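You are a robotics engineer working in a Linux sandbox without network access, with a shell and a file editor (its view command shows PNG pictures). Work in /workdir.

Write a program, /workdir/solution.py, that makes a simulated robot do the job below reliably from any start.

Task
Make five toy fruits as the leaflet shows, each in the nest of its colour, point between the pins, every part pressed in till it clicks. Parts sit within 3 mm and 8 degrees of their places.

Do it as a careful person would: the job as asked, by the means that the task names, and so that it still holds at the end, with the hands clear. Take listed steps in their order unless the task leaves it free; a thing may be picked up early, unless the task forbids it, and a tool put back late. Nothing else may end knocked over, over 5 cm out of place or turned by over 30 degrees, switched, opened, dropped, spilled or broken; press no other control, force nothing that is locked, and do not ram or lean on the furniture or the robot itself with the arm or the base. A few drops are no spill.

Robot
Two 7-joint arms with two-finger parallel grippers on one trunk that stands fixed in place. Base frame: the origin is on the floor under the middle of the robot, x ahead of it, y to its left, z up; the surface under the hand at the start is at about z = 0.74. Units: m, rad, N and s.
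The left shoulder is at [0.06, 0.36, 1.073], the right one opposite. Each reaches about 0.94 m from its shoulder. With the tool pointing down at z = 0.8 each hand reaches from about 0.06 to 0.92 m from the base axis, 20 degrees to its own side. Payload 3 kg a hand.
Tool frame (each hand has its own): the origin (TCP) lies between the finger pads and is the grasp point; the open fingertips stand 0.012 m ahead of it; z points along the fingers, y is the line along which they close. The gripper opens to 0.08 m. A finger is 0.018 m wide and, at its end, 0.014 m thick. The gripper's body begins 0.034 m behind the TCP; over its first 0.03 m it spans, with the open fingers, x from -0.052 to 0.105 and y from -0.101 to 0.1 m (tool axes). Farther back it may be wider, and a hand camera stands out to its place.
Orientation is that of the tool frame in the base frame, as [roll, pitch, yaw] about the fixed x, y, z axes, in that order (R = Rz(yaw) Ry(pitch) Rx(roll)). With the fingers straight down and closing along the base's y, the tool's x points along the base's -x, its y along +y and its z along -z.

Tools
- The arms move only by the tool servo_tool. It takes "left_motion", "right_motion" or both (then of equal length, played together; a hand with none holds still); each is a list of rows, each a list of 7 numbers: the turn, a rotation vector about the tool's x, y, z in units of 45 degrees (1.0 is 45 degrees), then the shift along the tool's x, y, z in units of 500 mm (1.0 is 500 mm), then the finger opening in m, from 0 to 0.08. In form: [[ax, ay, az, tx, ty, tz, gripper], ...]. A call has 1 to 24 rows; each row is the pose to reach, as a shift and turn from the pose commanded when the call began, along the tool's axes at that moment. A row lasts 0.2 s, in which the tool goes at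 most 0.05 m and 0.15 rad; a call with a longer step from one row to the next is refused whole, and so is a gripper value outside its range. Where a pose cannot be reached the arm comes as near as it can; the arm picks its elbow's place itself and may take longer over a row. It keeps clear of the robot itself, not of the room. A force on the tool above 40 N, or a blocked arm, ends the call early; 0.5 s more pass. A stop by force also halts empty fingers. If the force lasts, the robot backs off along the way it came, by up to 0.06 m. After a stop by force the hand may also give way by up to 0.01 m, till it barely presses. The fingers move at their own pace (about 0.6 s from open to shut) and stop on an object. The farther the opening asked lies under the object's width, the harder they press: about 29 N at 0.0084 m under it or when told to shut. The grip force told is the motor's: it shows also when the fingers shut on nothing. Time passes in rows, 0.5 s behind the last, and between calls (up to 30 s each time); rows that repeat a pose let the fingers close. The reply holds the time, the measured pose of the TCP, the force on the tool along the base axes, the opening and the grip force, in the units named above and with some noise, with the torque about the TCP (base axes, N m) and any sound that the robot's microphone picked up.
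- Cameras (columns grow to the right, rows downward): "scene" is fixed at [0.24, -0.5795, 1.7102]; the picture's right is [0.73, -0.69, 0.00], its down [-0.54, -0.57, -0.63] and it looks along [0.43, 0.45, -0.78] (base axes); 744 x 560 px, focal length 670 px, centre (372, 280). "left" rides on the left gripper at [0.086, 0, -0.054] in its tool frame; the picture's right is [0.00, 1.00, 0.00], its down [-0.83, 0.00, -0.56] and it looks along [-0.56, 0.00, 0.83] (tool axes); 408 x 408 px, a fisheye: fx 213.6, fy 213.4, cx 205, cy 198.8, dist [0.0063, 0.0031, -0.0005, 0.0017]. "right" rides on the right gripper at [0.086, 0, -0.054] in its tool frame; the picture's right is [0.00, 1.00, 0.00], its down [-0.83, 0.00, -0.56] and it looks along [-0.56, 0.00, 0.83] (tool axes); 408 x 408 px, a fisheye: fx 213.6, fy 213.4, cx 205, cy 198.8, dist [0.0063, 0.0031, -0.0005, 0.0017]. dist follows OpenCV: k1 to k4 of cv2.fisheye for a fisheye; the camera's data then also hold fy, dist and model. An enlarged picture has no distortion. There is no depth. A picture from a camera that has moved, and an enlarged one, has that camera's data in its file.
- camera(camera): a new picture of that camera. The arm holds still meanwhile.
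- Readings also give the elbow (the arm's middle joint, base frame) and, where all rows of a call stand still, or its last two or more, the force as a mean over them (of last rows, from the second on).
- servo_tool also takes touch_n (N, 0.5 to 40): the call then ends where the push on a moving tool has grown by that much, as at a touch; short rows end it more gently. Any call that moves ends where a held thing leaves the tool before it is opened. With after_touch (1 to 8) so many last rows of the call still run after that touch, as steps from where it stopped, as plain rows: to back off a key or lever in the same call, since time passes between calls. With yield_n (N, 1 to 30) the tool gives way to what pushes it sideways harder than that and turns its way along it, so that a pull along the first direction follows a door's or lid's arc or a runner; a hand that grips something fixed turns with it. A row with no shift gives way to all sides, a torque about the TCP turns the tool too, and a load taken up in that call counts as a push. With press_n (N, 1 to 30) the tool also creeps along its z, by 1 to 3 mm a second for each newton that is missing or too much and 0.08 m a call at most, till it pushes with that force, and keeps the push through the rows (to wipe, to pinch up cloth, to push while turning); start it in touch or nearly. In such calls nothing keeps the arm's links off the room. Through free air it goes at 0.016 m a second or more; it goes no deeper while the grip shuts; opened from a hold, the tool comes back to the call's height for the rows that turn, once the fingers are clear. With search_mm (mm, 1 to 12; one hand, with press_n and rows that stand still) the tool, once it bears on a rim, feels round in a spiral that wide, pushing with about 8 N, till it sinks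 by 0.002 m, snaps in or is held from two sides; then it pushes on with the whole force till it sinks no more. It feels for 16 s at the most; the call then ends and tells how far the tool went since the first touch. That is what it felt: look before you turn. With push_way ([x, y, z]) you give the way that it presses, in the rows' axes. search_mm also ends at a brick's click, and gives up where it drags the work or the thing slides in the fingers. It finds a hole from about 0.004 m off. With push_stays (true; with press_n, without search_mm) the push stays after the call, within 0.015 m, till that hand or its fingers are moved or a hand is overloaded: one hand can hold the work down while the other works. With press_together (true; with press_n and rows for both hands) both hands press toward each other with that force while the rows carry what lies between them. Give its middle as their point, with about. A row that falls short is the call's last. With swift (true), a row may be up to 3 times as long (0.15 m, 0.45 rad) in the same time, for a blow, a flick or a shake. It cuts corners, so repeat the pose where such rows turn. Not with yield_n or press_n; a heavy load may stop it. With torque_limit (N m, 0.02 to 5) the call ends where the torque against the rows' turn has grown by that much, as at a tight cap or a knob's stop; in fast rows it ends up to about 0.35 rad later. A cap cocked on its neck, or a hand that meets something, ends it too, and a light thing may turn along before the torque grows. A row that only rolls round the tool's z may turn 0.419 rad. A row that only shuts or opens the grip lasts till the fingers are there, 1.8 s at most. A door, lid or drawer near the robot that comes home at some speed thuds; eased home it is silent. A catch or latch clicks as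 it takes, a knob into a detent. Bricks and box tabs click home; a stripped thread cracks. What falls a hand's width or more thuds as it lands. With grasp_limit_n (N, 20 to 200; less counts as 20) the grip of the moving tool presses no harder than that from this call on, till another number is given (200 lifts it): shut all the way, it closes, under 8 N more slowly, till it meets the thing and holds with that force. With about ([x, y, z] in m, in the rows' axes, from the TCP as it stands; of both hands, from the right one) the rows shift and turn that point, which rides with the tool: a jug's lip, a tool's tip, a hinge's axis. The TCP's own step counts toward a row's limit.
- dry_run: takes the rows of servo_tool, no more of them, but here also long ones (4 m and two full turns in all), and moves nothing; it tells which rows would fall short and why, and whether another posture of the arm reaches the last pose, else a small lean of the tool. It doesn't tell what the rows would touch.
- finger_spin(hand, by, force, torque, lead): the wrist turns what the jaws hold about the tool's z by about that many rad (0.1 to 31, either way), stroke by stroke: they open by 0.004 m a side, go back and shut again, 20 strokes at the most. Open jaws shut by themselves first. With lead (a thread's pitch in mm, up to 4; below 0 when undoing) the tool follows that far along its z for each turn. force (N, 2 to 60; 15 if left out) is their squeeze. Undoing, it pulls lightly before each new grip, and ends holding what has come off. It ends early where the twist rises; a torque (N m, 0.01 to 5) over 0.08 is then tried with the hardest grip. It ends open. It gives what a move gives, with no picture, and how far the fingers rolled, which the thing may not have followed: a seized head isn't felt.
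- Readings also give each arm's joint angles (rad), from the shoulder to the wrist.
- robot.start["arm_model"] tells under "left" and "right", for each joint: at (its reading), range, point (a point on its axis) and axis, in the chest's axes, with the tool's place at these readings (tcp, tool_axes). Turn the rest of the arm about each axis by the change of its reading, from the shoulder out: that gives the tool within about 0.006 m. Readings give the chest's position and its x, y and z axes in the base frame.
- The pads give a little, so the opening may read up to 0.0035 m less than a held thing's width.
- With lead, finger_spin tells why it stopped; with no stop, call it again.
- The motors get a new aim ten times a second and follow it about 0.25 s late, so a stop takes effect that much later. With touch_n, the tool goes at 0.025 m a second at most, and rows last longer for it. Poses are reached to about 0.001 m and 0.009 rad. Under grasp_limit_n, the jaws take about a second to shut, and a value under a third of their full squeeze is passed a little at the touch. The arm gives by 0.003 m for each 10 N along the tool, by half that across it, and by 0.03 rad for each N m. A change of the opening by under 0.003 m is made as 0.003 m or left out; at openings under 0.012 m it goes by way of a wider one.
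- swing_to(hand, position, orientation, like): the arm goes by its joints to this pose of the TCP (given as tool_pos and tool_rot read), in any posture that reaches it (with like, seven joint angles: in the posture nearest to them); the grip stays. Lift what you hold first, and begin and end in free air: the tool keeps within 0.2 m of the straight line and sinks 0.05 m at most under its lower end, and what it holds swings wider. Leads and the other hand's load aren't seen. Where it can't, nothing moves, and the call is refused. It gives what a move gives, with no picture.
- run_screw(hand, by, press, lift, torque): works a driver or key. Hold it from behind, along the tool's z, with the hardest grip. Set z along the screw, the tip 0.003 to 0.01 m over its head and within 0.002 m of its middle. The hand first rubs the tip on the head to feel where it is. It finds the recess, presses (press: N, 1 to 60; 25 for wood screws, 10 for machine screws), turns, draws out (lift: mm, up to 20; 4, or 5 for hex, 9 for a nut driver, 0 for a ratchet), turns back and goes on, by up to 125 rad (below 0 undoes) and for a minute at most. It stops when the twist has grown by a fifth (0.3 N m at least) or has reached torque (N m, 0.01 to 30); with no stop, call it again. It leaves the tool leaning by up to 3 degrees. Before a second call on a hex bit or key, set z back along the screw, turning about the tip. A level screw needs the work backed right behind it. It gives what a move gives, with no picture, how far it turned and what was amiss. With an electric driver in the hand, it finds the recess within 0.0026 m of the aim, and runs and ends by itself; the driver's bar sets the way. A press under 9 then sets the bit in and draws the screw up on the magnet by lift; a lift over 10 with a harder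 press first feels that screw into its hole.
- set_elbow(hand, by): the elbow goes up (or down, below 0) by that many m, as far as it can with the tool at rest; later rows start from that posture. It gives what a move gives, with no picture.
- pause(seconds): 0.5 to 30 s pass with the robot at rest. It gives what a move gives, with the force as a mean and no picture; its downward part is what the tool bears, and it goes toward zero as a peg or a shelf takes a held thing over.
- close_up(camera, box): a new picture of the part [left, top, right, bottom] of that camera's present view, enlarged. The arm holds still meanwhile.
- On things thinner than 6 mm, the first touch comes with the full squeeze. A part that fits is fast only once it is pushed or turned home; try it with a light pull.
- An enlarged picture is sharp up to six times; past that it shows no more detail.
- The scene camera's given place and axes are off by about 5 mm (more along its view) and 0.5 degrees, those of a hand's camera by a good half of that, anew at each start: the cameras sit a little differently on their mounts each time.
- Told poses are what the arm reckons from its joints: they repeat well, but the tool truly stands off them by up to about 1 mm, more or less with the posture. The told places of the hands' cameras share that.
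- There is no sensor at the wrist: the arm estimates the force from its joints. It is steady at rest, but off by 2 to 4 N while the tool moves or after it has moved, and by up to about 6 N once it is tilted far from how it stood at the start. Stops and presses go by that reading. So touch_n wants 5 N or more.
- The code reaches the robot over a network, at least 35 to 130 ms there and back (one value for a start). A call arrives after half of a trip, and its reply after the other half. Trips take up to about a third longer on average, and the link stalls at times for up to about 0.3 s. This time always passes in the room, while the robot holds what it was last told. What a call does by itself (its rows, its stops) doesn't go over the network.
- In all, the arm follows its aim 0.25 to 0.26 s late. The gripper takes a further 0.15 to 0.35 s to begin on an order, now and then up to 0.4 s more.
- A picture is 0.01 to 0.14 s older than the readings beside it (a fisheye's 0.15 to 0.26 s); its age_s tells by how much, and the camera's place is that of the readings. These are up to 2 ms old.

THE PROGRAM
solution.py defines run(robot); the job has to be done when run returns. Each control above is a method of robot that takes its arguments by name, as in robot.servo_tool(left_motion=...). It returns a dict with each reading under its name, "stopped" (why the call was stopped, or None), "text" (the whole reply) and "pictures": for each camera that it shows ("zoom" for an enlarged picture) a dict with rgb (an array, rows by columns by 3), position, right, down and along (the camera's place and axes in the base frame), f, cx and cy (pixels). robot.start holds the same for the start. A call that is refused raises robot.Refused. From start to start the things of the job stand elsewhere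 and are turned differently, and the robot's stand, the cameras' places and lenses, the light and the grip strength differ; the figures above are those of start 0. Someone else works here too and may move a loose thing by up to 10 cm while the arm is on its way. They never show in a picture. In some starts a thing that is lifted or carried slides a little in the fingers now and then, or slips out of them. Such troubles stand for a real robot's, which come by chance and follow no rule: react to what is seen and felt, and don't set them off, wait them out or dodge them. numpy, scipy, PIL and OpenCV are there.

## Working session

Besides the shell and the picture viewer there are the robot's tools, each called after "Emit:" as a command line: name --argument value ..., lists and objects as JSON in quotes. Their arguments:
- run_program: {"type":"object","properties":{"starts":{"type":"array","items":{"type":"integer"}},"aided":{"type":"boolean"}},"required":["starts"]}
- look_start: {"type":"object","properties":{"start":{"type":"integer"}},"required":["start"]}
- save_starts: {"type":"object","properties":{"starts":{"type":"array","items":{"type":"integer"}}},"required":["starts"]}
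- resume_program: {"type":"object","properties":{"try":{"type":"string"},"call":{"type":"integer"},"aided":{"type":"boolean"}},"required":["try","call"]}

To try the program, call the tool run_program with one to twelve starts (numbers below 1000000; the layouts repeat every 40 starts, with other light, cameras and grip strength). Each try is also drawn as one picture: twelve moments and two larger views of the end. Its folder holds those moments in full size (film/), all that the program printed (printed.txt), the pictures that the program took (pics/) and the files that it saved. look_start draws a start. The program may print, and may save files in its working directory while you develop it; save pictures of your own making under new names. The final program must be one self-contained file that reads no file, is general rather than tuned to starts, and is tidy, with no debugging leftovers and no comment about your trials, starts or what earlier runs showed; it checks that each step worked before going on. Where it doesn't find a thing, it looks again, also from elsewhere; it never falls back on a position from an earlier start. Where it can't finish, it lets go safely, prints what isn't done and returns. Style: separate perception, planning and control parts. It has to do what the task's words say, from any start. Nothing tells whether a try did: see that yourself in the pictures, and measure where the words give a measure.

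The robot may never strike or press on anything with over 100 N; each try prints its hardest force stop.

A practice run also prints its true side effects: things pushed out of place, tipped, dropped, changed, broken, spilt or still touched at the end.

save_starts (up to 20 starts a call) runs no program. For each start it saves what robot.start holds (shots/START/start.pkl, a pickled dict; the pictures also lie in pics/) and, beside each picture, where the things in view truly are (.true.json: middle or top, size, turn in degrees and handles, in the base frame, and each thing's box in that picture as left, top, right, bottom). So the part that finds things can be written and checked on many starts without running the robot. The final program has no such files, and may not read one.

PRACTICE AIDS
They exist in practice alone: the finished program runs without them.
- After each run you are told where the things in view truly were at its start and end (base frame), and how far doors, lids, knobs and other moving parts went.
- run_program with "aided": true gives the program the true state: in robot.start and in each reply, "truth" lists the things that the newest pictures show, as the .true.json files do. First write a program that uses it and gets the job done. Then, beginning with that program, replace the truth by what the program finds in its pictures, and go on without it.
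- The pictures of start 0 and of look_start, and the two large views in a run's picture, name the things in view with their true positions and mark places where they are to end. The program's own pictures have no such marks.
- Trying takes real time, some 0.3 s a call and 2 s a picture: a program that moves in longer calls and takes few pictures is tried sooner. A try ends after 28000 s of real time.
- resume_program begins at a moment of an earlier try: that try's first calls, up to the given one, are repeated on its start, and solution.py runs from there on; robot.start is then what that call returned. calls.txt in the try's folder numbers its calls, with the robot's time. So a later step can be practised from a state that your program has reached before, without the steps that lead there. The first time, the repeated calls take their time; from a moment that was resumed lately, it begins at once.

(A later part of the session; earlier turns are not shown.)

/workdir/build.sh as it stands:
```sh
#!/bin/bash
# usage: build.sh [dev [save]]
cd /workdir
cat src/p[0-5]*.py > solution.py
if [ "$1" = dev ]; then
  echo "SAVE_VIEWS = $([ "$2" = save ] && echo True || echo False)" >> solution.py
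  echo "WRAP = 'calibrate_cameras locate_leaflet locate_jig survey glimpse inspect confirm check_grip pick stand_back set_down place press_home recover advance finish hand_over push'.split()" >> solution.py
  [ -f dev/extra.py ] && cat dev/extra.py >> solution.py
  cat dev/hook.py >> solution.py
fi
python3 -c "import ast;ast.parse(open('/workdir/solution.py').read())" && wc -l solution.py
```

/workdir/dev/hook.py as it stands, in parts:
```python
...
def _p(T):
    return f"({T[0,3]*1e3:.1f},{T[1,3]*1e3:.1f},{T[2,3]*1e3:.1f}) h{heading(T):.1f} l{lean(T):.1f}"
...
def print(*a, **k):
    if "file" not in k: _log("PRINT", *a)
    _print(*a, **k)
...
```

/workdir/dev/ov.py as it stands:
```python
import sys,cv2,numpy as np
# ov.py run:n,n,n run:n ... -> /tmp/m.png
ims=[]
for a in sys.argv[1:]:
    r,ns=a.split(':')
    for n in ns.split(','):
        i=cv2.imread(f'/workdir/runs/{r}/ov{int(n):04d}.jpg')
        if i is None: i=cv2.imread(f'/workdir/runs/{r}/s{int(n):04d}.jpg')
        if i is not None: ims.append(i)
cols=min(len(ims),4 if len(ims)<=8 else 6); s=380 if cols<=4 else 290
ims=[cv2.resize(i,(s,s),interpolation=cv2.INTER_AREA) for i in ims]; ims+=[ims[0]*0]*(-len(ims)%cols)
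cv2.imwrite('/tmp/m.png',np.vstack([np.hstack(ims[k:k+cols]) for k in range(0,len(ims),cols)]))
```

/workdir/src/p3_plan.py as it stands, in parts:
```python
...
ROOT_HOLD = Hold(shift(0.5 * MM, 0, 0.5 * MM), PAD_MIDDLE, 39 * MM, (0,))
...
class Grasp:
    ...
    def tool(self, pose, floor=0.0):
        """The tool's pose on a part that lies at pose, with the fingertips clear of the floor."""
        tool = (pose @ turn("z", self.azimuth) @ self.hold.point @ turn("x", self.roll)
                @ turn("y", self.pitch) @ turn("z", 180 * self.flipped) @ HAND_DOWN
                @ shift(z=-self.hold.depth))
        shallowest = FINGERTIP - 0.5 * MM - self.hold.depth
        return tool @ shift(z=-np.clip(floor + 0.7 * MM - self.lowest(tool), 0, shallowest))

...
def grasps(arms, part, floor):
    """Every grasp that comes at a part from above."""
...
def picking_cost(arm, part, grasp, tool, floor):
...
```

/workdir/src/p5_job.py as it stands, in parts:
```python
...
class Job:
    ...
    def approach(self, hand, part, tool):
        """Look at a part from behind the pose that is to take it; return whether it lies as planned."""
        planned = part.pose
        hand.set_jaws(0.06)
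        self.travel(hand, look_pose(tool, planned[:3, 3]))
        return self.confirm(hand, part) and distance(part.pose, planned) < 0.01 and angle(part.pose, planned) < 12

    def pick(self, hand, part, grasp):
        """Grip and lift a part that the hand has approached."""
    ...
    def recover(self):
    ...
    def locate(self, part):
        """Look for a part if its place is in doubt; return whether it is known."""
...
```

```bash
cd /workdir && sed -n 331,600p src/p3*.py; cat dev/extra.py; cat dev/x_fork.py; cat dev/hook.py
```

```text
def point_hold(azimuth):
    """A hold between the point of a shell and its round side."""
    x, y, _ = transform(turn("z", -azimuth), np.array([23.2 * MM, 0, 0]))
    width = SHELL_RADIUS + abs(y)
    return Hold(shift(x / 2, y - np.sign(y) * width / 2), 6.5 * MM, width, (azimuth,))


SHELL_AZIMUTHS = (0, -12, 12, -22, 22, -42, 42)
DEEP_HOLD = Hold(shift(), 6.5 * MM, 2 * SHELL_RADIUS, SHELL_AZIMUTHS)
TIP_HOLD = Hold(shift(z=MM), 10 * MM, 2 * SHELL_RADIUS, SHELL_AZIMUTHS)
LEAF_HOLD = Hold(shift(-10 * MM, 0, 0.5 * MM), PAD_MIDDLE, 39.7 * MM, (0,))
ROOT_HOLD = Hold(shift(0.5 * MM, 0, 0.5 * MM), PAD_MIDDLE, 39 * MM, (0,))
# A finger that is driven far into the fork between the leaves jams there.
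FORK_HOLD = Hold(shift(0, 2 * MM), PAD_MIDDLE, 22 * MM, (-90,), 19.5 * MM)
# Holds that only serve to fetch a part out of a tight spot.
POINT_HOLDS = [point_hold(azimuth) for azimuth in (-66, 66, 90)]
SINGLE_LEAF_HOLDS = [Hold(shift(-15.8 * MM, side * 7.4 * MM, 0.5 * MM), PAD_MIDDLE, 11 * MM, (-36.5 * side,))
                     for side in (-1, 1)]
# The giver's hold and azimuth, and the taker's, whose fingers pass each other in a handover.
HANDOVERS = {(DEEP_HOLD, 42): (DEEP_HOLD, -42), (DEEP_HOLD, -42): (DEEP_HOLD, 42),
             (LEAF_HOLD, 0): (FORK_HOLD, -90), (ROOT_HOLD, 0): (FORK_HOLD, -90),
             (FORK_HOLD, -90): (LEAF_HOLD, 0)}


@dataclass(frozen=True)
class Grasp:
    side: str
    hold: Hold
    azimuth: float
    pitch: float
    flipped: bool
    roll: float = 0.0               # levels the fingers on a part that lies aslant

    def tool(self, pose, floor=0.0):
        """The tool's pose on a part that lies at pose, with the fingertips clear of the floor."""
        tool = (pose @ turn("z", self.azimuth) @ self.hold.point @ turn("x", self.roll)
                @ turn("y", self.pitch) @ turn("z", 180 * self.flipped) @ HAND_DOWN
                @ shift(z=-self.hold.depth))
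        shallowest = FINGERTIP - 0.5 * MM - self.hold.depth
        return tool @ shift(z=-np.clip(floor + 0.7 * MM - self.lowest(tool), 0, shallowest))

    def lowest(self, tool):
        """The height of the lowest corner of the open fingertips."""
        half = self.hold.width / 2 + 0.015
        return tool[2, 3] + tool[2, 2] * FINGERTIP - np.abs(tool[2, :2]) @ [0.008, half]

    def resemblance(self, other):
        if self.hold is not other.hold or abs(self.azimuth - other.azimuth) > 15:
            return 0
        posture = (self.side, self.flipped) == (other.side, other.flipped)
        return 1 + (posture and abs(self.pitch - other.pitch) < 8)


@dataclass
class Transfer:
    grasp: Grasp
    target: str                     # "seat", "table" or "other hand"
    goal: np.ndarray                # of the part
    cost: float


def reach_cost(arm, tool):
    reserve = arm.reserve(tool)
    return np.inf if reserve < 2 * MM else max(0, 0.02 - reserve) / MM * 2.5


def best_opening(tool, width, obstacles):
    """The opening that shares the room fairly between a part and its neighbours, and that room."""
    openings = width + np.array([9, 7, 5, 3.5]) * MM
    rooms = [min((opening - width) / 2, clearance(tool, opening, obstacles)) for opening in openings]
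    return openings[np.argmax(rooms)], max(rooms)


def crowding_cost(tool, width, obstacles):
    gap = min(clearance(tool, width + 4 * MM, obstacles),
              clearance(tool @ shift(z=-LOOK_DISTANCE), 0.06, obstacles))
    return np.inf if gap < -4 * MM else max(0, 2.5 * MM - gap) / MM * 15


def free_place(world, part):
    """A place on the bare table in front of the jig."""
    others = [pose for _, pose in world.layout] + [other.pose for other in world.placed([part])]
    places = [world.jig @ shift(x, y) for x, y in grid([-0.1, -0.14, -0.18], np.linspace(-0.1, 0.2, 7))]
    return min(places, key=lambda place: abs(place[1, 3]) + 0.5 * distance(place, world.jig)
               + 10 * max(0, 0.13 - min((distance(place, pose) for pose in others), default=1)))


def rest_poses(world, part):
    """Poses in which a part can lie on the bare table, either way up, with their costs."""
    place = free_place(world, part)
    rests = []
    for yaw, roll in grid(np.arange(-150, 181, 30), [0, 180]):
        pose = place @ turn("z", yaw) @ turn("x", roll)
        pose[2, 3] += TABLE_Z - transform(pose, SHAPES[part.kind].coarse)[:, 2].min()
        rests.append((abs(yaw) / 6 + roll, pose))
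    return rests


def laying_cost(arm, tool):
    return reach_cost(arm, tool) + 0.2 * tool_lean(tool) if tool_lean(tool) < 55 else np.inf


def plan_rest(world, arm, part, grip):
    """The pose in which a held part is best laid on the table."""
    options = [(cost + laying_cost(arm, pose @ inverse(grip)), pose) for cost, pose in rest_poses(world, part)
               if clearance(pose @ inverse(grip), 0.05, np.zeros((1, 3))) > -5 * MM]
    upright_hand = rigid(free_place(world, part)[:3, 3], (HAND_DOWN @ grip)[:3, :3])
    return min(options + [(1000, upright_hand)], key=lambda entry: entry[0])[1]


def plan_handover(world, arms, part, grasp):
    """The other hand's grasp on a held part, from its far side, and the part's pose as they meet."""
    side = next(side for side in arms if side != grasp.side)
    hold, azimuth = HANDOVERS.get((grasp.hold, grasp.azimuth), (FORK_HOLD, -90))
    pitch = 0 if abs(grasp.pitch) > 90 else 180
    place = shift(free_place(world, part)[0, 3], 0, TABLE_Z + 0.15)
    facing = turn("x", pitch - 90 * np.sign(arms[side].shoulder[1]))
    options = []
    for roll, flipped in itertools.product(range(5, 360, 10), (False, True)):
        taker, meeting = Grasp(side, hold, azimuth, pitch, flipped), place @ facing @ turn("z", roll)
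        cameras = [each.tool(meeting)[:3, 0] @ unit(np.array([-1, 0, 1])) for each in (grasp, taker)]
        options.append((min(cameras), taker, meeting))
    return max(options, key=lambda entry: entry[0])[1:]


def grasps(arms, part, floor):
    """Every grasp that comes at a part from above."""
    if part.kind == "sprig":
        lies_flat = (part.pose @ LEAF_HOLD.point)[2, 3] < floor + 7 * MM
        holds = [ROOT_HOLD if lies_flat else LEAF_HOLD] + SINGLE_LEAF_HOLDS
    else:
        holds = [DEEP_HOLD] + POINT_HOLDS + [TIP_HOLD] * (part.kind == "face")
    for hold, azimuth in ((hold, azimuth) for hold in holds for azimuth in hold.azimuths):
        frame = part.pose @ turn("z", azimuth)
        slant = np.degrees(np.arcsin(frame[2, 1])) * np.sign(frame[2, 2])
        rolls = [0.0] + [-np.clip(slant, -15, 15)] * int(abs(slant) > 4)
        for roll, pitch in itertools.product(rolls, range(-180, 180, 5)):
            if lean(frame @ turn("x", roll) @ turn("y", pitch)) < 53:
                for side, flipped in itertools.product(arms, (False, True)):
                    yield Grasp(side, hold, azimuth, pitch, flipped, roll)


def picking_cost(arm, part, grasp, tool, floor):
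    sunk = (floor - grasp.lowest(tool)) / MM
    cost = reach_cost(arm, tool) + 0.4 * tool_lean(tool) + 0.3 * abs(grasp.azimuth) + 2 * abs(grasp.roll)
    cost += 60 * abs(tool[2, 1]) + (25 * max(0, sunk - 0.5) if sunk < 2.5 else np.inf)
    if grasp.hold is LEAF_HOLD:
        # A leaf's thin edge can wedge itself into a pad unless it lies aslant on it.
        cost += 1.5 * np.clip(10 - grasp.pitch, 0, 10)
    if grasp.hold is ROOT_HOLD:
        # Flat leaves are caught by the pads' lower corners: the fingers point toward the stalk.
        cost += 200 * abs(tool[:2, 2] @ unit(part.pose[:2, 0]) - 0.31)
    return cost


def plan_transfer(world, arms, part, nest, active):
    """The cheapest next move for a part: to its seat, to the table for a new grip, or to the other
    hand, which turns it over."""
    floor = min(world.floor(part.pose[:3, 3]), part.cloud()[:, 2].min())
    seat = world.seat(part.kind, nest)
    rests = rest_poses(world, part)
    rested = distance(part.pose, rests[0][1]) < 0.04
    options = []
    for grasp in grasps(arms, part, floor):
        arm = arms[grasp.side]
        pick = grasp.tool(part.pose, floor)
        cost = (picking_cost(arm, part, grasp, pick, floor) + 4 * (grasp.side != active)
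                + 25 * sum(map(grasp.resemblance, part.failed)))
        if cost == np.inf:
            continue
        from_part = inverse(part.pose) @ pick
        covers_back = part.kind == "face" and grasp.hold is DEEP_HOLD
        if abs(grasp.azimuth) < 25 and abs(grasp.pitch) <= 40 and not (covers_back or grasp.roll):
            tool = seat @ from_part
            seating = reach_cost(arm, tool) + 0.8 * tool_lean(tool) + 12 * grasp.flipped
            options.append((Transfer(grasp, "seat", seat, cost + seating), pick))
        if abs(grasp.pitch) >= 155 and (grasp.hold, grasp.azimuth) in HANDOVERS:
            options.append((Transfer(grasp, "other hand", None, cost + 120), pick))
        for rest_cost, pose in rests:
            if pose[2, :3] @ from_part[:3, 2] < -0.55:
                idle = rested and abs(lean(pose) - lean(part.pose)) < 20
                resting = rest_cost + laying_cost(arm, pose @ from_part) + (200 if idle else 45)
                options.append((Transfer(grasp, "table", pose, cost + resting), pick))

    beneath = list(nest.parts.values())
    at_pick = world.obstacles([part] + (beneath if lies_near(part, seat) else []))
    at_goal = world.obstacles([part] + beneath)
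    best, least, crowding = None, np.inf, {}
    for option, pick in sorted(options, key=lambda entry: entry[0].cost):
        if option.cost >= least:
            break
        width = option.grasp.hold.width
        if option.grasp not in crowding:
            crowding[option.grasp] = crowding_cost(pick, width, at_pick)
        option.cost += crowding[option.grasp]
        if option.cost < least and option.goal is not None:
            option.cost += crowding_cost(option.goal @ inverse(part.pose) @ pick, width, at_goal)
        if option.cost < least:
            best, least = option, option.cost
    return best


def ways_out(cloud, obstacles):
    """Yield the straight slides that give a part more room: bearing, steps and the room gained."""
    walls = cKDTree(obstacles[obstacles[:, 2] > cloud[:, 2].min() + 2 * MM, :2])
    for bearing in range(0, 360, 15):
        steps = np.linspace(0, 0.1, 11)[:, None] * turn("z", bearing)[:3, 0]
        rooms = np.array([min(walls.query((cloud + step)[:, :2])[0].min(), 0.02) for step in steps])
        passable = np.cumprod((rooms > 2 * MM) | (np.arange(11) < 2))
        last = np.argmax(rooms * passable)
        if rooms[last] * passable[last] > rooms[0] + 5 * MM:
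            yield bearing, steps[:last + 1], rooms[last] - rooms[0]


def plan_push(world, arms, part):
    """A stroke with shut fingers that shoves a part into the open: the arm's side and the tool's
    first and last pose. None if there is no such stroke, or if the part sits on its holder."""
    if any(kind != "back" and distance(part.pose, pose) < 4 * MM for kind, pose in world.layout):
        return None
    cloud, obstacles = part.cloud(), world.obstacles([part])
    middle, top = cloud.mean(0), cloud[:, 2].max()
    best = (-np.inf, None)
    for (bearing, steps, gain), yaw in itertools.product(ways_out(cloud, obstacles), (0, 180)):
        way = unit(steps[-1])
        if any(way @ tried > 0.8 for tried in part.shoves):
            continue
        x, y, _ = middle + way * (np.min((cloud - middle) @ way) - 0.013)
        for z in np.arange(world.floor(middle) + 2 * MM, top - 4 * MM, 2 * MM):
            start = shift(x, y, z + FINGERTIP) @ turn("z", bearing + yaw) @ HAND_DOWN
            stroke = [start] + [rigid(step + 4 * MM * way) @ start for step in steps]
            if all(clearance(tool, 0, obstacles) > 1.5 * MM for tool in stroke):
                for side, arm in arms.items():
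                    cost = max(reach_cost(arm, tool) for tool in stroke) + 0.01 * abs(arm.yaw(start))
                    merit = (gain + min(top - z, 0.01)) / MM - len(steps) - cost
                    best = max(best, (merit, (side, start, stroke[-1])), key=lambda entry: entry[0])
                break
    return best[1]


def agree(pose, other):
    return distance(pose, other) < 3 * MM and angle(pose, other) < 6


def lies_near(part, seat):
    return distance(part.pose, seat) < 6 * MM and angle(part.pose, seat) < 20


def lies_in_place(part, seat, clicked):
    """Whether a part lies on its seat so well that a push will take it home, or that it may stay."""
    off = inverse(seat) @ part.pose
    x, y, z = off[:3, 3] / MM
    return (np.hypot(x, y) < (3 if clicked else 2.2) and -2.5 < z < 4 and lean(off) < 7
            and abs(heading(off)) < (7 if clicked else 3.5))

# ---- experiment helpers (dev only) ----
import pickle
class Proxy:
    def __init__(self, robot, number):
        self._r = robot
        self.start = dict(pickle.load(open(f'/workdir/shots/{number}/start.pkl', 'rb')))
        self.start.update({k: v for k, v in robot.start.items() if k not in ('pictures',)})
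        if 'left_tool_pos' not in robot.start:
            self.start.update({k: v for k, v in robot.pause(seconds=0.5).items() if k != 'pictures'})
    def __getattr__(self, name):
        return getattr(self._r, name)
def snap(hand, name, point=None, radius=0.035):
    v = hand.look(transform(hand.pose, np.array([0, 0, 0.008])) if point is None else point, radius)
    im = np.clip(255 * (v.image / 255) ** 0.7, 0, 255).astype(np.uint8)
    cv2.putText(im, f'{name} {hand.opening*1e3:.1f}', (2, 30), 0, 0.6, (255, 0, 0), 2)
    cv2.imwrite(f's{_S["n"]:04d}.jpg', im[..., ::-1])
    return v

def run(robot):
    job = Job(Proxy(robot, 0)); w = job.world
    job.hands['left'].mount = CAMERA_MOUNT @ twist(np.array(ML))
    job.hands['right'].mount = CAMERA_MOUNT @ twist(np.array(MR))
    w.jig = shift(0.68,-0.184,0.7515)
    w.nests = [Nest(c, o, {}) for c, o in zip(['orange', 'yellow', 'red', 'purple', 'green'], LABEL_OFFSETS)]
    nest = w.nests[1]
    p = w.part_for('back', nest); p.missing = False; nest.add(p, w.seat('back', nest))
    job.link.clicks = w.joints()
    part = w.part_for('sprig', nest); part.missing = False
    hand = job.hands['right']; job.active = 'right'
    hand.jaws = 0.0; hand.load = part; hand.grasp = Grasp('right', ROOT_HOLD, 0, 175, False)
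    hand.grip = twist(np.array([-0.6, 0.4, 10, -0.1, 4.9, -0.1]))
    _seat = World.seat
    def seat(self, kind, nest):
        p = _seat(self, kind, nest)
        return p @ turn('x', 180) if kind == 'sprig' else p
    job.set_down(hand, shift(0.55, -0.1, 0.7433) @ turn('x', 180))
    World.seat = seat
    floor = 0.74
    g = Grasp('right', ROOT_HOLD, 0, 170, True)
    job.approach(hand, part, g.tool(part.pose)); job.pick(hand, part, g)
    job.place(hand, nest)
    snap(hand, 'placed', part.pose[:3, 3])
    tool = rigid((_seat(w, 'sprig', nest) @ FINGERTIP_PRESS['sprig'][0])[:3, 3]) @ HAND_DOWN @ shift(z=-FINGERTIP)
    hand.set_jaws(0.0)
    job.travel(hand, shift(z=0.03) @ tool)
    hand.move(shift(z=4 * MM) @ tool, exact=True)
    hand.push_down()
    hand.rise(0.035); hand.set_jaws(0.06)
    job.confirm(hand, part)
    snap(hand, 'pressed', part.pose[:3, 3])
    print('clicks', job.new_joints)
    job.finish()
ML, MR = [-0.9, 0.8, 2.8, -0.1, -0.2, 0.0], [-0.5, 0.9, 6.2, 0.1, -0.1, 0.2]

# ---- experiment helpers (dev only) ----
import pickle
class Proxy:
    def __init__(self, robot, number):
        self._r = robot
        self.start = dict(pickle.load(open(f'/workdir/shots/{number}/start.pkl', 'rb')))
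        self.start.update({k: v for k, v in robot.start.items() if k not in ('pictures',)})
        if 'left_tool_pos' not in robot.start:
            self.start.update({k: v for k, v in robot.pause(seconds=0.5).items() if k != 'pictures'})
    def __getattr__(self, name):
        return getattr(self._r, name)
def snap(hand, name, point=None, radius=0.035):
    v = hand.look(transform(hand.pose, np.array([0, 0, 0.008])) if point is None else point, radius)
    im = np.clip(255 * (v.image / 255) ** 0.7, 0, 255).astype(np.uint8)
    cv2.putText(im, f'{name} {hand.opening*1e3:.1f}', (2, 30), 0, 0.6, (255, 0, 0), 2)
    cv2.imwrite(f's{_S["n"]:04d}.jpg', im[..., ::-1])
    return v

def run(robot):
    job = Job(Proxy(robot, 0)); w = job.world
    job.hands['left'].mount = CAMERA_MOUNT @ twist(np.array(ML))
    job.hands['right'].mount = CAMERA_MOUNT @ twist(np.array(MR))
    w.jig = shift(0.68,-0.184,0.7515)
    w.nests = [Nest(c, o, {}) for c, o in zip(['orange', 'yellow', 'red', 'purple', 'green'], LABEL_OFFSETS)]
    nest = w.nests[1]
    p = w.part_for('back', nest); p.missing = False; nest.add(p, w.seat('back', nest))
    job.link.clicks = w.joints()
    part = w.part_for('sprig', nest); part.missing = False
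    hand = job.hands['right']; job.active = 'right'
    hand.jaws = 0.0; hand.load = part; hand.grasp = Grasp('right', ROOT_HOLD, 0, 175, False)
    hand.grip = twist(np.array([-0.6, 0.4, 10, -0.1, 4.9, -0.1]))
    _take = Hand.take
    def take(self, part, pose, grasp):
        _take(self, part, pose, grasp)
        if grasp.hold is FORK_HOLD:
            print('fork', self.opening, self.link.readings[self.side + '_grip_force']); snap(self, 'fork')
    Hand.take = take
    for i in range(8):
        try:
            if hand.load is None:
                job.locate(part)
                floor = w.floor(part.pose[:3, 3])
                gs = [g for g in grasps(job.arms, part, floor) if g.hold is ROOT_HOLD and g.side == ('left', 'right')[i // 2 % 2] and not g.roll]
                g = min(gs, key=lambda g: picking_cost(job.arms[g.side], part, g, g.tool(part.pose, floor), floor))
                hand = job.take_hand(g.side)
                job.approach(hand, part, g.tool(part.pose)); job.pick(hand, part, g)
            job.hand_over(hand)
            print('result', _p(part.pose), part.stray)
        except Trouble as t:
            print(t); job.recover()
    job.finish()
ML, MR = [-0.9, 0.8, 2.8, -0.1, -0.2, 0.0], [-0.5, 0.9, 6.2, 0.1, -0.1, 0.2]


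# ======================= dev hook =======================
import pickle as _pk, time as _tm, traceback as _tb
np.set_printoptions(precision=2, suppress=True, linewidth=170)
VERBOSE = globals().get('VERBOSE', False)
_LOG = open("log.txt", "w", buffering=1)
_S = dict(n=0, t=0.0, truth={}, ov=0, save=SAVE_VIEWS)
def _log(*a):
    print(f"[{_S['n']:4d} {_S['t']:6.1f}]", *a, file=_LOG)
def _p(T):
    return f"({T[0,3]*1e3:.1f},{T[1,3]*1e3:.1f},{T[2,3]*1e3:.1f}) h{heading(T):.1f} l{lean(T):.1f}"
def _d(T):
    return f"d{np.round(T[:3,3]*1e3,1)} r{np.round(rotation_vector(T),1)}"
_print = print
def print(*a, **k):
    if "file" not in k: _log("PRINT", *a)
    _print(*a, **k)
_call = Link.call
def _c(self, name, **kw):
    _S['n'] += 1
    r = _call(self, name, **kw)
    _S['t'] = r.get('time_s', _S['t'])
    if r.get('truth'):
        _S['truth'] = r['truth']
    if VERBOSE and name == 'servo_tool':
        side = 'left' if 'left_motion' in kw or kw.get('hand') == 'left' else 'right'
        _log('   v', side, len(kw[side + '_motion']), np.round(kw[side + '_motion'][-1], 2), r[side + '_tool_pos'], r[side + '_tool_rot'], r[side + '_joint angles'], r['text'].split('time_s')[0][:200].replace('\n', ' '))
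    if 'right_elbow' in r and r['right_elbow'][1] < _S.get('elbow', 0): _S['elbow'] = r['right_elbow'][1]; _S['elbow_n'] = _S['n']
    if name == 'swing_to': _log('   swing', r[kw['hand'] + '_joint angles'], r[kw['hand'] + '_elbow'])
    heard = [l for l in r['text'].splitlines() if l.startswith('heard')]
    opts = {k: v for k, v in kw.items() if not k.endswith('motion') and k not in ('box', 'camera', 'push_way')}
    if r.get('stopped') or heard or opts:
        side = 'left' if 'left_motion' in kw or kw.get('hand') == 'left' else 'right'
        _log('   call', name, opts, 'STOPPED ' + str(r['stopped']) if r.get('stopped') else '', heard, r.get(side + '_wrist_force'), r.get(side + '_tool_pos'), r.get(side + '_opening'))
    return r
Link.call = _c
_vi = View.__init__
def _v(self, picture, pose, white):
    _vi(self, picture, pose, white); self.picture = {k: picture[k] for k in ('rgb', 'f', 'cx', 'cy')}; self.white = white
View.__init__ = _v
_look = Hand.look
def _l(self, point, radius):
    v = _look(self, point, radius); v.n = _S['n']; v.tool = self.pose; v.side = self.side; v.opening = self.opening; v.truth = _S['truth']
    if _S['save']:
        _pk.dump(dict(picture=v.picture, white=v.white, pose=v.pose, tool=v.tool, side=v.side, opening=v.opening, truth=v.truth), open(f"v{v.n:04d}.pkl", "wb"))
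    return v
Hand.look = _l
def _ov(v, shape, pose, text):
    im = np.clip(v.image * 1.2, 0, 255).astype(np.uint8); im[::4, ::4][v.blind[::4, ::4] > 0] = (0, 0, 255)
    try:
        for a in v.project(transform(pose, shape.outline(v, pose)[0]))[::2]:
            cv2.circle(im, tuple(np.rint(np.clip(a, -999, 999)).astype(int).tolist()), 1, (255, 255, 255), -1)
    except Exception: pass
    cv2.putText(im, f"{getattr(v,'n',0)} " + text, (2, 14), 0, 0.5, (0, 255, 255), 1)
    cv2.imwrite(f"ov{getattr(v,'n',0):04d}.jpg", im[..., ::-1])
def _terr(v, kind, colour, pose):
    tr = getattr(v, 'truth', None)
    if not tr: return ''
    tr = tr['things'] if isinstance(tr, dict) else tr
    c = [t for t in tr if (('leaf sprig' in t['name']) if kind == 'sprig' else (colour in t['name'] and 'shell' in t['name']))]
    if not c: return ''
    ctr = transform(pose, np.array([-0.0006 if kind == 'sprig' else 0.0036, 0, 0]))
    t = min(c, key=lambda t: np.linalg.norm(np.array(t['centre'])[:2] - ctr[:2]) + 0.003 * (kind not in t['name']))
    return f"ERR {np.round((ctr - t['centre']) * 1e3, 1)} yaw {(heading(pose) - t['yaw'] - 90 + 180) % 360 - 180:.1f} [{t['name']}]"
_fp = find_part
def find_part(views, kind, colour, *a, **k):
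    t = _tm.process_time(); f = _fp(views, kind, colour, *a, **k); view = views[-1]
    if _S['save']: _pk.dump(dict(kind=kind, colour=colour, a=a, k=k, pose=f.pose, q=f.quality, why=_S.get('why'), views=[v.n for v in views], blind=[np.packbits(v.blind) for v in views]), open(f"f{view.n:04d}.pkl", "wb"))
    _log(f"  find{len(views)} {kind} {colour} q{f.quality:.2f} {_p(f.pose)} {_terr(view, kind, colour, f.pose)} {_tm.process_time()-t:.1f}s")
    for v in views: _ov(v, SHAPES[kind], f.pose, f"{kind} {colour} q{f.quality:.2f}")
    return f
_ag = align_groove
def align_groove(view, pose):
    p = _ag(view, pose); _log(f"  groove {_p(pose)} -> {_p(p)} {_terr(view, 'face', '', p)}")
    _pk.dump(dict(picture=view.picture, white=view.white, pose=view.pose, truth=view.truth, guess=pose), open(f"groove{view.n:04d}.pkl", "wb"))
    return p
_fj = fit_jig
def fit_jig(view, *a, **k):
    f = _fj(view, *a, **k); _log(f"  jig q{f.quality:.2f} {_p(f.pose)}"); _ov(view, LABELS, f.pose, f"jig q{f.quality:.2f}"); return f
_fo = fit_outline
def fit_outline(views, shape, colour, guess, *a, **k):
    f = _fo(views, shape, colour, guess, *a, **k)
    if 'visible' in k:
        v = views[0]; _log(f"  seat {colour} q{f.quality:.2f} {_p(guess)} -> {_p(f.pose)} {_terr(v, 'back', colour, f.pose)}"); _ov(v, shape, f.pose, f"seat q{f.quality:.2f}")
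        _pk.dump(dict(picture=v.picture, white=v.white, pose=v.pose, tool=v.tool, side=v.side, opening=v.opening, truth=v.truth, colour=colour, guess=guess), open(f"seat{v.n:04d}.pkl", "wb"))
    return f
_fl = find_leaflet
def find_leaflet(views):
    t = _tm.process_time(); f = _fl(views); _log(f"  leaflet q{f.quality:.2f} {_p(f.pose)} {_tm.process_time()-t:.1f}s"); return f
_cm = calibrate_mount
def calibrate_mount(*a):
    f = _cm(*a); _log(f"  mount q{f.quality:.2f} {_d(inverse(CAMERA_MOUNT) @ f.pose)}"); return f
_pt = plan_transfer
def plan_transfer(world, arms, part, *a, **k):
    t = _tm.process_time(); p = _pt(world, arms, part, *a, **k)
    _log(f"PLAN {part} at {_p(part.pose)}:", p and f"{p.grasp.side} {([k for k, v in globals().items() if v is p.grasp.hold] + ['EXTRA'])[0]} az{p.grasp.azimuth} p{p.grasp.pitch} {'F' * p.grasp.flipped} -> {p.target} cost {p.cost:.0f}", f"{_tm.process_time()-t:.1f}s"); return p
_wrap_done = 1
def _wrap(name):
    f = getattr(Job, name)
    def g(self, *a, **k):
        _S['why'] = name
        _log(name, *[str(x) if isinstance(x, (str, Part)) else getattr(x, 'side', None) or getattr(x, 'colour', '') for x in a])
        g0 = getattr(a[0], 'grip', None) if a else None
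        if name in ('confirm',) and isinstance(a[0], Hand): _log('  joints', a[0].side, self.link.readings[a[0].side + '_joint angles'])
        r = f(self, *a, **k)
        if name == 'check_grip': _log('  slide', _d(inverse(g0) @ a[0].grip), a[0].opening)
        if name == 'pick': _log('  grip', _d(a[0].grip), a[0].opening)
        if isinstance(r, np.ndarray) and r.shape == (4, 4): _log("  ->", name, _p(r), _d(r) if name in ('pick', 'measure_in_hand') else '', {s: h.opening for s, h in self.hands.items()})
        return r
    setattr(Job, name, g)
for _n in WRAP:
    if hasattr(Job, _n): _wrap(_n)
_run = run
def run(robot):
    try:
        _run(robot)
    except Exception:
        _log(_tb.format_exc()); _print(_tb.format_exc())
    _log("END cpu", _tm.process_time())
    _print("calls", _S['n'], "time", _S['t'], "elbow", _S.get("elbow"), _S.get("elbow_n"))
```

```bash
cd /workdir && python3 - <<'E'
s=open('dev/extra.py').read()
old="""    g = Grasp('right', ROOT_HOLD, 0, 170, True)
    job.approach(hand, part, g.tool(part.pose)); job.pick(hand, part, g)
"""
new="""    for i in range(4):
        try:
            job.locate(part)
            gs = [g for g in grasps(job.arms, part, floor) if g.hold is ROOT_HOLD and g.side == 'right' and not g.roll]
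            g = min(gs, key=lambda g: picking_cost(job.arms[g.side], part, g, g.tool(part.pose, floor), floor) + 25 * sum(map(g.resemblance, part.failed)))
            print(g.pitch, g.flipped, _p(part.pose))
            job.approach(hand, part, g.tool(part.pose)); job.pick(hand, part, g)
            break
        except Trouble as t:
            print(t); job.recover()
"""
assert old in s
open('dev/extra.py','w').write(s.replace(old,new))
E
./build.sh dev; ls runs | tail -8; cat runs/062*/log.txt | head -40
```

```text
2015 solution.py
058_start92
059_start58
060_start80
060_start83
060_start86
060_start89
061_start80
062_start80
[   0    0.0] set_down right 
[   4 1412.4]    call servo_tool {'touch_n': 6} STOPPED stopped in row 19 (right hand): the force on the tool changed by as much as was asked; the commanded pose now lies on the row's line, as far along as the tool got [] [-1.3, -0.2, -0.8] [0.5515, -0.0995, 0.7529] 0.036
[   5 1413.8] stand_back right sprig 
[   7 1416.9] confirm right sprig
[   7 1416.9]   joints right [-0.227, 0.663, 0.688, 2.084, -0.602, 0.695, -2.274]
[   8 1416.9]   find1 sprig leaf q0.90 (549.9,-99.8,742.6) h-0.2 l173.7  0.2s
[  11 1426.9] confirm right sprig
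[  11 1426.9]   joints right [0.342, 0.513, 0.134, 2.131, -0.082, 0.565, 0.532]
[  12 1426.9]   find1 sprig leaf q0.95 (548.6,-99.4,742.5) h-0.5 l172.7  0.2s
[  12 1426.9] pick right sprig right
[  17 1437.2]    call servo_tool {'touch_n': 7}  [] [1.8, 1.5, 4.5] [0.5505, -0.1, 0.7525] 0.042
[  18 1438.2]    call servo_tool {} STOPPED stopped in row 1 (right hand): the force on the tool passed its limit at 42 N (the readings are from after the stop); the commanded pose is now the measured one [] [-0.2, -0.8, 1.2] [0.5519, -0.1011, 0.7563] 0.031
[  19 1439.4] Traceback (most recent call last):
  File "solution.py", line 2003, in run
    _run(robot)
    ~~~~^^^^^^^
  File "solution.py", line 1873, in run
    job.approach(hand, part, g.tool(part.pose)); job.pick(hand, part, g)
                                                 ~~~~~~~~^^^^^^^^^^^^^^^
  File "solution.py", line 1992, in g
    r = f(self, *a, **k)
  File "solution.py", line 1593, in pick
    hand.take(part, part.pose, grasp)
    ~~~~~~~~~^^^^^^^^^^^^^^^^^^^^^^^^
  File "solution.py", line 1301, in take
    raise Trouble(f"the fingers missed the {part}")
<run_path>.Trouble: the fingers missed the sprig

[  19 1439.4] END cpu 1.156029974
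```

Emit:
resume_program --try "060_start80" --call 890

```text
start 80: the program ran to its end; ended at 1486 s after 67 calls; force stops 1, the hardest at 56 N; side effects: none; picture: runs/063_start80/film.png
truly, at the start (base frame, m): orange back shell middle [0.614, 0.143, 0.752], turned -50.0 degrees; dark leaf sprig middle [0.813, -0.034, 0.758], turned -76.0 degrees; orange face shell middle [0.836, -0.474, 0.768], turned -118.0 degrees; yellow back shell middle [0.747, 0.11, 0.752], turned -90.0 degrees; dark leaf sprig middle [0.823, -0.094, 0.758], turned -87.0 degrees; yellow face shell middle [0.895, -0.51, 0.768], turned -63.0 degrees; red back shell middle [0.633, 0.086, 0.752], turned -5.0 degrees; dark leaf sprig middle [0.834, -0.156, 0.758], turned -78.0 degrees; red face shell middle [0.774, -0.461, 0.768], turned -88.0 degrees; purple back shell middle [0.719, 0.169, 0.752], turned 85.0 degrees; dark leaf sprig middle [0.844, -0.218, 0.758], turned -72.0 degrees; purple face shell middle [0.775, -0.529, 0.768], turned -148.0 degrees; green back shell middle [0.68, 0.123, 0.752], turned -135.0 degrees; dark leaf sprig middle [0.854, -0.278, 0.758], turned -83.0 degrees; green face shell middle [0.839, -0.537, 0.768], turned -83.0 degrees; sprig rest middle [0.833, -0.156, 0.748], turned -80.0 degrees
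truly, at the end (base frame, m): orange back shell middle [0.728, -0.06, 0.762], turned -92.0 degrees; dark leaf sprig middle [0.705, -0.06, 0.771], turned -91.0 degrees; orange face shell middle [0.728, -0.06, 0.78], turned -91.0 degrees; yellow back shell middle [0.728, -0.122, 0.762], turned -89.0 degrees; dark leaf sprig middle [0.548, -0.113, 0.742], turned 100.0 degrees; yellow face shell middle [0.895, -0.51, 0.768], turned -63.0 degrees; red back shell middle [0.728, -0.184, 0.762], turned -92.0 degrees; dark leaf sprig middle [0.834, -0.156, 0.758], turned -78.0 degrees; red face shell middle [0.774, -0.461, 0.768], turned -88.0 degrees; purple back shell middle [0.728, -0.246, 0.762], turned -91.0 degrees; dark leaf sprig middle [0.844, -0.218, 0.758], turned -72.0 degrees; purple face shell middle [0.775, -0.529, 0.768], turned -148.0 degrees; green back shell middle [0.728, -0.308, 0.762], turned -91.0 degrees; dark leaf sprig middle [0.854, -0.278, 0.758], turned -83.0 degrees; green face shell middle [0.839, -0.537, 0.768], turned -83.0 degrees; sprig rest middle [0.833, -0.156, 0.748], turned -80.0 degrees
-170 True (549.9,-99.8,742.6) h-0.2 l173.7
the sprig slipped out of the fingers
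Traceback (most recent call last):
  File "solution.py", line 2011, in run
    _run(robot)
    ~~~~^^^^^^^
  File "solution.py", line 1876, in run
    g = min(gs, key=lambda g: picking_cost(job.arms[g.side], part, g, g.tool(part.pose, floor), floor) + 25 * sum(map(g.resemblance, part.failed)))
ValueError: min() iterable argument is empty

calls 67 time 1486.1 elbow -0.432 45
```

```bash
cd /workdir && cat runs/063*/log.txt | cut -c1-260 | head -60; ls runs/063_start80 runs/063_start80/pics | head -80
```

```text
[   0    0.0] set_down right 
[   4 1412.4]    call servo_tool {'touch_n': 6} STOPPED stopped in row 19 (right hand): the force on the tool changed by as much as was asked; the commanded pose now lies on the row's line, as far along as the tool got [] [-1.3, -0.2, -0.8] [0.5515, -0.0995, 0
[   5 1413.8] stand_back right sprig 
[   7 1416.9] confirm right sprig
[   7 1416.9]   joints right [-0.227, 0.663, 0.688, 2.084, -0.602, 0.695, -2.274]
[   8 1416.9]   find1 sprig leaf q0.90 (549.9,-99.8,742.6) h-0.2 l173.7  0.1s
[   8 1416.9] PRINT -170 True (549.9,-99.8,742.6) h-0.2 l173.7
[  11 1427.3] confirm right sprig
[  11 1427.3]   joints right [0.878, 0.483, -0.34, 2.384, -0.052, 0.065, 0.639]
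[  12 1427.3]   find1 sprig leaf q0.86 (548.8,-99.3,742.2) h-0.6 l173.5  0.1s
[  12 1427.3] pick right sprig right
[  17 1437.4]    call servo_tool {'touch_n': 7} STOPPED stopped in row 19 (right hand): the force on the tool changed by as much as was asked; the commanded pose now lies on the row's line, as far along as the tool got [] [0.2, 1.6, 1.0] [0.5459, -0.0988, 0.75
[  19 1439.6]    call servo_tool {} STOPPED stopped in row 1 (right hand): the force on the tool passed its limit at 56 N (the readings are from after the stop); the commanded pose is now the measured one [] [-2.2, 2.2, 5.0] [0.5465, -0.0986, 0.7574] 0.0
[  19 1439.6] PRINT the sprig slipped out of the fingers
[  19 1439.6] recover
[  20 1441.7]    call pause {'seconds': 1.5}  [] [-1.6, 1.2, 4.9] [0.5466, -0.0986, 0.7574] 0.0
[  22 1445.7] survey 
[  22 1445.7] glimpse   
[  31 1450.8]   find1 face red q0.93 (771.5,-462.1,757.5) h2.2 l1.7  0.2s
[  32 1450.8]   find1 back red q0.89 (727.4,-182.5,767.7) h-2.2 l2.2  0.2s
[  33 1450.8]   find1 back orange q0.00 (753.3,-451.2,760.0) h0.0 l0.0  0.0s
[  34 1450.8]   find1 face orange q0.58 (722.1,-62.9,774.2) h-130.3 l14.6  0.4s
[  35 1450.8]   find1 back green q0.86 (726.2,-308.3,768.2) h-0.4 l1.1  0.2s
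[  36 1450.8]   find1 face green q0.92 (833.1,-535.3,762.3) h6.9 l1.3  0.2s
[  37 1450.8]   find1 sprig leaf q0.62 (549.0,-113.0,742.1) h9.6 l16.1  0.3s
[  38 1450.8]   find1 sprig leaf q0.87 (835.0,-155.6,757.2) h11.4 l5.7  0.2s
[  39 1450.8]   find1 sprig leaf q0.87 (844.8,-217.8,757.9) h17.2 l5.6  0.2s
[  40 1450.8]   find1 sprig leaf q0.87 (854.9,-277.6,757.8) h6.4 l5.9  0.2s
[  41 1450.8]   find1 sprig leaf q0.70 (706.8,-57.3,768.2) h-0.7 l0.5  0.3s
[  42 1450.8]   find1 sprig leaf q0.70 (709.1,-54.7,765.2) h-0.5 l1.3  0.3s
[  43 1450.8]   find1 face purple q0.93 (775.9,-528.6,756.0) h-58.5 l1.1  0.2s
[  44 1450.8]   find1 back purple q0.85 (727.7,-245.3,767.3) h-0.6 l2.1  0.2s
[  44 1450.8] glimpse   
[  54 1464.6]   find1 face orange q0.59 (719.9,-57.1,776.4) h127.8 l11.0  0.4s
[  55 1464.6]   find1 sprig leaf q0.56 (547.7,-111.7,744.1) h9.6 l13.4  0.3s
[  56 1464.6]   find1 sprig leaf q0.70 (707.6,-63.7,766.9) h-1.6 l1.5  0.3s
[  57 1464.6]   find1 sprig leaf q0.72 (704.8,-60.9,770.7) h-1.1 l0.6  0.3s
[  57 1464.6] inspect sprig 
[  67 1486.1]   find3 sprig leaf q0.78 (844.5,-217.7,758.1) h17.3 l5.8  2.7s
[  67 1486.1] Traceback (most recent call last):
  File "solution.py", line 2011, in run
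    _run(robot)
    ~~~~^^^^^^^
  File "solution.py", line 1876, in run
    g = min(gs, key=lambda g: picking_cost(job.arms[g.side], part, g, g.tool(part.pose, floor), floor) + 25 * sum(map(g.resemblance, part.failed)))
ValueError: min() iterable argument is empty

[  67 1486.1] END cpu 11.167709671
runs/063_start80:
calls.txt
film
film.png
log.txt
ov0008.jpg
ov0012.jpg
ov0031.jpg
ov0032.jpg
ov0033.jpg
ov0034.jpg
ov0035.jpg
ov0036.jpg
ov0037.jpg
ov0038.jpg
ov0039.jpg
ov0040.jpg
ov0041.jpg
ov0042.jpg
ov0043.jpg
ov0044.jpg
ov0054.jpg
ov0055.jpg
ov0056.jpg
ov0057.jpg
ov0061.jpg
ov0064.jpg
ov0067.jpg
pics
printed.txt
solution.py

runs/063_start80/pics:
1001_zoom.json
1001_zoom.png
1002_zoom.json
1002_zoom.png
1003_zoom.json
1003_zoom.png
1004_zoom.json
1004_zoom.png
1005_zoom.json
1005_zoom.png
1006_zoom.json
1006_zoom.png
1007_zoom.json
1007_zoom.png
1008_zoom.json
1008_zoom.png
1009_zoom.json
1009_zoom.png
1010_zoom.json
1010_zoom.png
1015_zoom.json
1015_zoom.png
1018_zoom.json
1018_zoom.png
1021_zoom.json
1021_zoom.png
961_zoom.json
961_zoom.png
965_zoom.json
965_zoom.png
978_zoom.json
978_zoom.png
979_zoom.json
979_zoom.png
980_zoom.json
980_zoom.png
981_zoom.json
981_zoom.png
982_zoom.json
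982_zoom.png
983_zoom.json
983_zoom.png
984_zoom.json
984_zoom.png
985_zoom.json
985_zoom.png
986_zoom.json
```

```bash
cd /workdir && grep -n "pick \|grip d\|PRINT\|STOPPED\|find1" runs/061*/log.txt | cut -c1-230 | head -90; python3 dev/ov.py 063_start80:8,12
```

```text
7:[   8 1416.2]   find1 sprig leaf q0.83 (578.0,-0.9,889.6) h-179.9 l90.1  0.1s
8:[   8 1416.2]   find1 sprig leaf q0.78 (578.2,-0.5,889.3) h-178.4 l91.8  0.2s
11:[  13 1426.4]    call servo_tool {} STOPPED stopped in row 3 (left hand): the held thing left the tool; the commanded pose is now the measured one [] [-1.7, 1.7, -1.5] [0.5762, 0.0022, 0.8896] 0.0177
12:[  13 1426.4] PRINT fork 0.0177 32.6
19:[  27 1458.5]    call servo_tool {'touch_n': 6} STOPPED stopped in row 12 (left hand): the force on the tool changed by as much as was asked; the commanded pose now lies on the row's line, as far along as the tool got [] [-2.1,
23:[  31 1463.0]   find1 sprig leaf q0.00 (580.0,-34.0,743.3) h0.0 l0.0  0.0s
24:[  31 1463.0] PRINT result (580.0,-34.0,743.3) h0.0 l0.0 True
31:[  40 1485.3]   find1 sprig leaf q0.64 (578.8,0.2,890.9) h-1.0 l90.1  0.1s
32:[  40 1485.3]   find1 sprig leaf q0.88 (578.4,-0.0,891.3) h76.4 l85.1  0.1s
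41:[  57 1525.4]    call servo_tool {'touch_n': 6} STOPPED stopped in row 11 (right hand): the force on the tool changed by as much as was asked; the commanded pose now lies on the row's line, as far along as the tool got [] [-2.5
45:[  61 1530.1]   find1 sprig leaf q0.92 (572.0,-32.1,742.4) h10.3 l173.4  0.1s
48:[  67 1542.9]   find1 sprig leaf q0.81 (572.4,-32.1,742.3) h10.1 l173.1  0.3s
49:[  67 1542.9] pick left sprig left
50:[  70 1550.7]    call servo_tool {'touch_n': 7} STOPPED stopped in row 20 (left hand): the force on the tool changed by as much as was asked; the commanded pose now lies on the row's line, as far along as the tool got [] [-2.3,
51:[  72 1554.3]   grip d[ 0.1  0.3 12.6] r[ 15.6   0.1 179.3] 0.0364
58:[  80 1570.5]   find1 sprig leaf q0.64 (579.6,0.2,889.4) h2.7 l90.3  0.1s
59:[  80 1570.5]   find1 sprig leaf q0.84 (579.4,0.3,889.7) h-15.7 l88.5  0.1s
62:[  83 1578.2]    call servo_tool {} STOPPED stopped in row 3 (right hand): the held thing left the tool; the commanded pose is now the measured one [] [-0.5, 0.1, 1.5] [0.5791, -0.0032, 0.8873] 0.0187
63:[  83 1578.2] PRINT fork 0.0187 38.3
70:[  97 1609.8]    call servo_tool {'touch_n': 6} STOPPED stopped in row 13 (right hand): the force on the tool changed by as much as was asked; the commanded pose now lies on the row's line, as far along as the tool got [] [0.4,
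74:[ 101 1614.5]   find1 sprig leaf q0.87 (579.4,-35.5,743.0) h-0.8 l4.4  0.1s
75:[ 101 1614.5] PRINT result (579.4,-35.5,743.0) h-0.8 l4.4 False
78:[ 104 1621.2]   find1 sprig leaf q0.93 (579.7,-34.6,743.3) h-1.2 l5.3  0.1s
79:[ 104 1621.2] pick right sprig right
80:[ 109 1630.9]    call servo_tool {'touch_n': 7} STOPPED stopped in row 18 (right hand): the force on the tool changed by as much as was asked; the commanded pose now lies on the row's line, as far along as the tool got [] [-1.0
81:[ 111 1634.0]   grip d[-0.6  0.6 11.7] r[178.5  -0.   23.4] 0.0362
88:[ 119 1651.5]   find1 sprig leaf q0.84 (579.8,-0.0,889.4) h179.9 l90.0  0.1s
89:[ 119 1651.5]   find1 sprig leaf q0.87 (579.5,-0.4,889.4) h-179.9 l88.7  0.1s
92:[ 124 1661.6]    call servo_tool {} STOPPED stopped in row 2 (left hand): the held thing left the tool; the commanded pose is now the measured one [] [-5.0, 0.8, -1.4] [0.5779, 0.0035, 0.889] 0.0187
93:[ 124 1661.6] PRINT fork 0.0187 38.7
100:[ 138 1692.9]    call servo_tool {'touch_n': 6} STOPPED stopped in row 11 (left hand): the force on the tool changed by as much as was asked; the commanded pose now lies on the row's line, as far along as the tool got [] [-2.4
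104:[ 142 1697.8]   find1 sprig leaf q0.86 (579.3,-33.4,743.3) h1.5 l174.2  0.1s
105:[ 142 1697.8] PRINT result (579.3,-33.4,743.3) h1.5 l174.2 False
108:[ 148 1710.6]   find1 sprig leaf q0.88 (578.6,-34.5,742.3) h1.9 l173.2  0.1s
109:[ 148 1710.6] pick right sprig right
110:[ 153 1720.2]    call servo_tool {'touch_n': 7} STOPPED stopped in row 17 (right hand): the force on the tool changed by as much as was asked; the commanded pose now lies on the row's line, as far along as the tool got [] [0.2
111:[ 154 1721.9]    call servo_tool {} STOPPED stopped in row 3 (right hand): the held thing left the tool; the commanded pose is now the measured one [] [-0.6, -1.1, 2.2] [0.5755, -0.0326, 0.7579] 0.0
112:[ 155 1723.6] PRINT the fingers missed the sprig
117:[ 162 1738.2]   find1 sprig leaf q0.81 (578.1,-43.9,742.3) h16.5 l172.9  0.3s
118:[ 162 1738.2] pick left sprig left
120:[ 167 1750.1]   grip d[ 1.3  0.5 12. ] r[ 15.6  -0.1 179.2] 0.0362
127:[ 175 1767.0]   find1 sprig leaf q0.63 (579.7,0.3,888.5) h-1.1 l89.9  0.1s
128:[ 175 1767.0]   find1 sprig leaf q0.83 (579.5,0.7,889.4) h-23.5 l87.9  0.1s
131:[ 180 1777.8]    call servo_tool {} STOPPED stopped in row 3 (right hand): the held thing left the tool; the commanded pose is now the measured one [] [-2.3, -0.4, 2.7] [0.5792, -0.0021, 0.8875] 0.0187
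132:[ 180 1777.8] PRINT fork 0.0187 37.6
139:[ 194 1809.4]    call servo_tool {'touch_n': 6} STOPPED stopped in row 13 (right hand): the force on the tool changed by as much as was asked; the commanded pose now lies on the row's line, as far along as the tool got [] [-0.
143:[ 198 1814.1]   find1 sprig leaf q0.85 (579.9,-35.0,742.9) h1.7 l4.3  0.3s
144:[ 198 1814.1] PRINT result (579.9,-35.0,742.9) h1.7 l4.3 False
147:[ 205 1831.7]   find1 sprig leaf q0.92 (580.6,-34.1,743.3) h1.2 l5.4  0.1s
148:[ 205 1831.7] pick left sprig left
149:[ 208 1838.9]    call servo_tool {'touch_n': 7} STOPPED stopped in row 18 (left hand): the force on the tool changed by as much as was asked; the commanded pose now lies on the row's line, as far along as the tool got [] [-3.6
150:[ 210 1842.0]   grip d[-0.8 -0.4 11.7] r[178.2  -0.6  23.8] 0.036
157:[ 218 1860.4]   find1 sprig leaf q0.89 (579.7,-0.5,890.1) h-178.5 l89.9  0.0s
158:[ 218 1860.4]   find1 sprig leaf q0.88 (579.6,-0.1,890.4) h171.9 l90.6  0.1s
161:[ 223 1870.9]    call servo_tool {} STOPPED stopped in row 3 (right hand): the held thing left the tool; the commanded pose is now the measured one [] [-2.9, -0.1, -0.9] [0.5792, -0.0029, 0.8916] 0.0187
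162:[ 223 1870.9] PRINT fork 0.0187 36.6
169:[ 236 1900.6]    call servo_tool {'touch_n': 6} STOPPED stopped in row 10 (right hand): the force on the tool changed by as much as was asked; the commanded pose now lies on the row's line, as far along as the tool got [] [-1.
173:[ 240 1905.1]   find1 sprig leaf q0.92 (577.9,-34.2,743.6) h29.7 l173.3  0.1s
174:[ 240 1905.1] PRINT result (577.9,-34.2,743.6) h29.7 l173.3 False
177:[ 243 1911.7]   find1 sprig leaf q0.76 (578.3,-35.4,742.1) h29.9 l173.3  0.3s
178:[ 243 1911.7] pick right sprig right
179:[ 248 1921.6]    call servo_tool {'touch_n': 7} STOPPED stopped in row 18 (right hand): the force on the tool changed by as much as was asked; the commanded pose now lies on the row's line, as far along as the tool got [] [-0.
180:[ 250 1925.2]   grip d[ 0.1 -0.4 12.8] r[ -15.3   -0.1 -179.3] 0.0364
187:[ 258 1942.0]   find1 sprig leaf q0.72 (579.8,0.8,889.9) h2.4 l89.8  0.1s
188:[ 258 1942.0]   find1 sprig leaf q0.86 (579.6,0.5,890.4) h19.9 l88.4  0.1s
191:[ 263 1952.0]    call servo_tool {} STOPPED stopped in row 1 (right hand): the held thing left the tool; the commanded pose is now the measured one ['heard: thud'] [-4.3, 0.8, -0.9] [0.5799, 0.003, 0.8891] 0.0158
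192:[ 264 1953.2] PRINT the fingers missed the sprig
195:[ 267 1957.7]    call servo_tool {} STOPPED stopped in row 2 (left hand): the force on the tool passed its limit at 49 N (the readings are from after the stop) (hand on the other arm); the commanded pose is now the measured on
196:[ 267 1957.7] PRINT While recovering: the left arm stopped in row 2 (left hand): the force on the tool passed its limit at 49 N (the readings are from after the stop) (hand on the other arm); the commanded pose is now the meas
198:[ 270 1962.2]    call servo_tool {} STOPPED stopped in row 2 (left hand): the force on the tool passed its limit at 53 N (the readings are from after the stop) (hand on the other arm); the commanded pose is now the measured on
199:[ 270 1962.2] PRINT While recovering: the left arm stopped in row 2 (left hand): the force on the tool passed its limit at 53 N (the readings are from after the stop) (hand on the other arm); the commanded pose is now the meas
201:[ 273 1966.7]    call servo_tool {} STOPPED stopped in row 2 (left hand): the force on the tool passed its limit at 55 N (the readings are from after the stop) (hand on the other arm); the commanded pose is now the measured on
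202:[ 273 1966.7] PRINT While recovering: the left arm stopped in row 2 (left hand): the force on the tool passed its limit at 55 N (the readings are from after the stop) (hand on the other arm); the commanded pose is now the meas
203:[ 277 1977.3]    call servo_tool {} STOPPED stopped in row 3 (right hand): the force on the tool passed its limit at 55 N (the readings are from after the stop) (hand on the other arm); the commanded pose is now the measured o
204:[ 277 1977.3] PRINT the left arm stopped in row 3 (right hand): the force on the tool passed its limit at 55 N (the readings are from after the stop) (hand on the other arm); the commanded pose is now the measured one
210:[ 284 1991.0] PRINT While recovering: the sprig slipped out of the fingers
213:[ 286 1994.6] PRINT Not done: orange back, orange sprig, orange face, yellow sprig, yellow face, red back, red sprig, red face, purple back, purple sprig, purple face, green back, green sprig, green face
```

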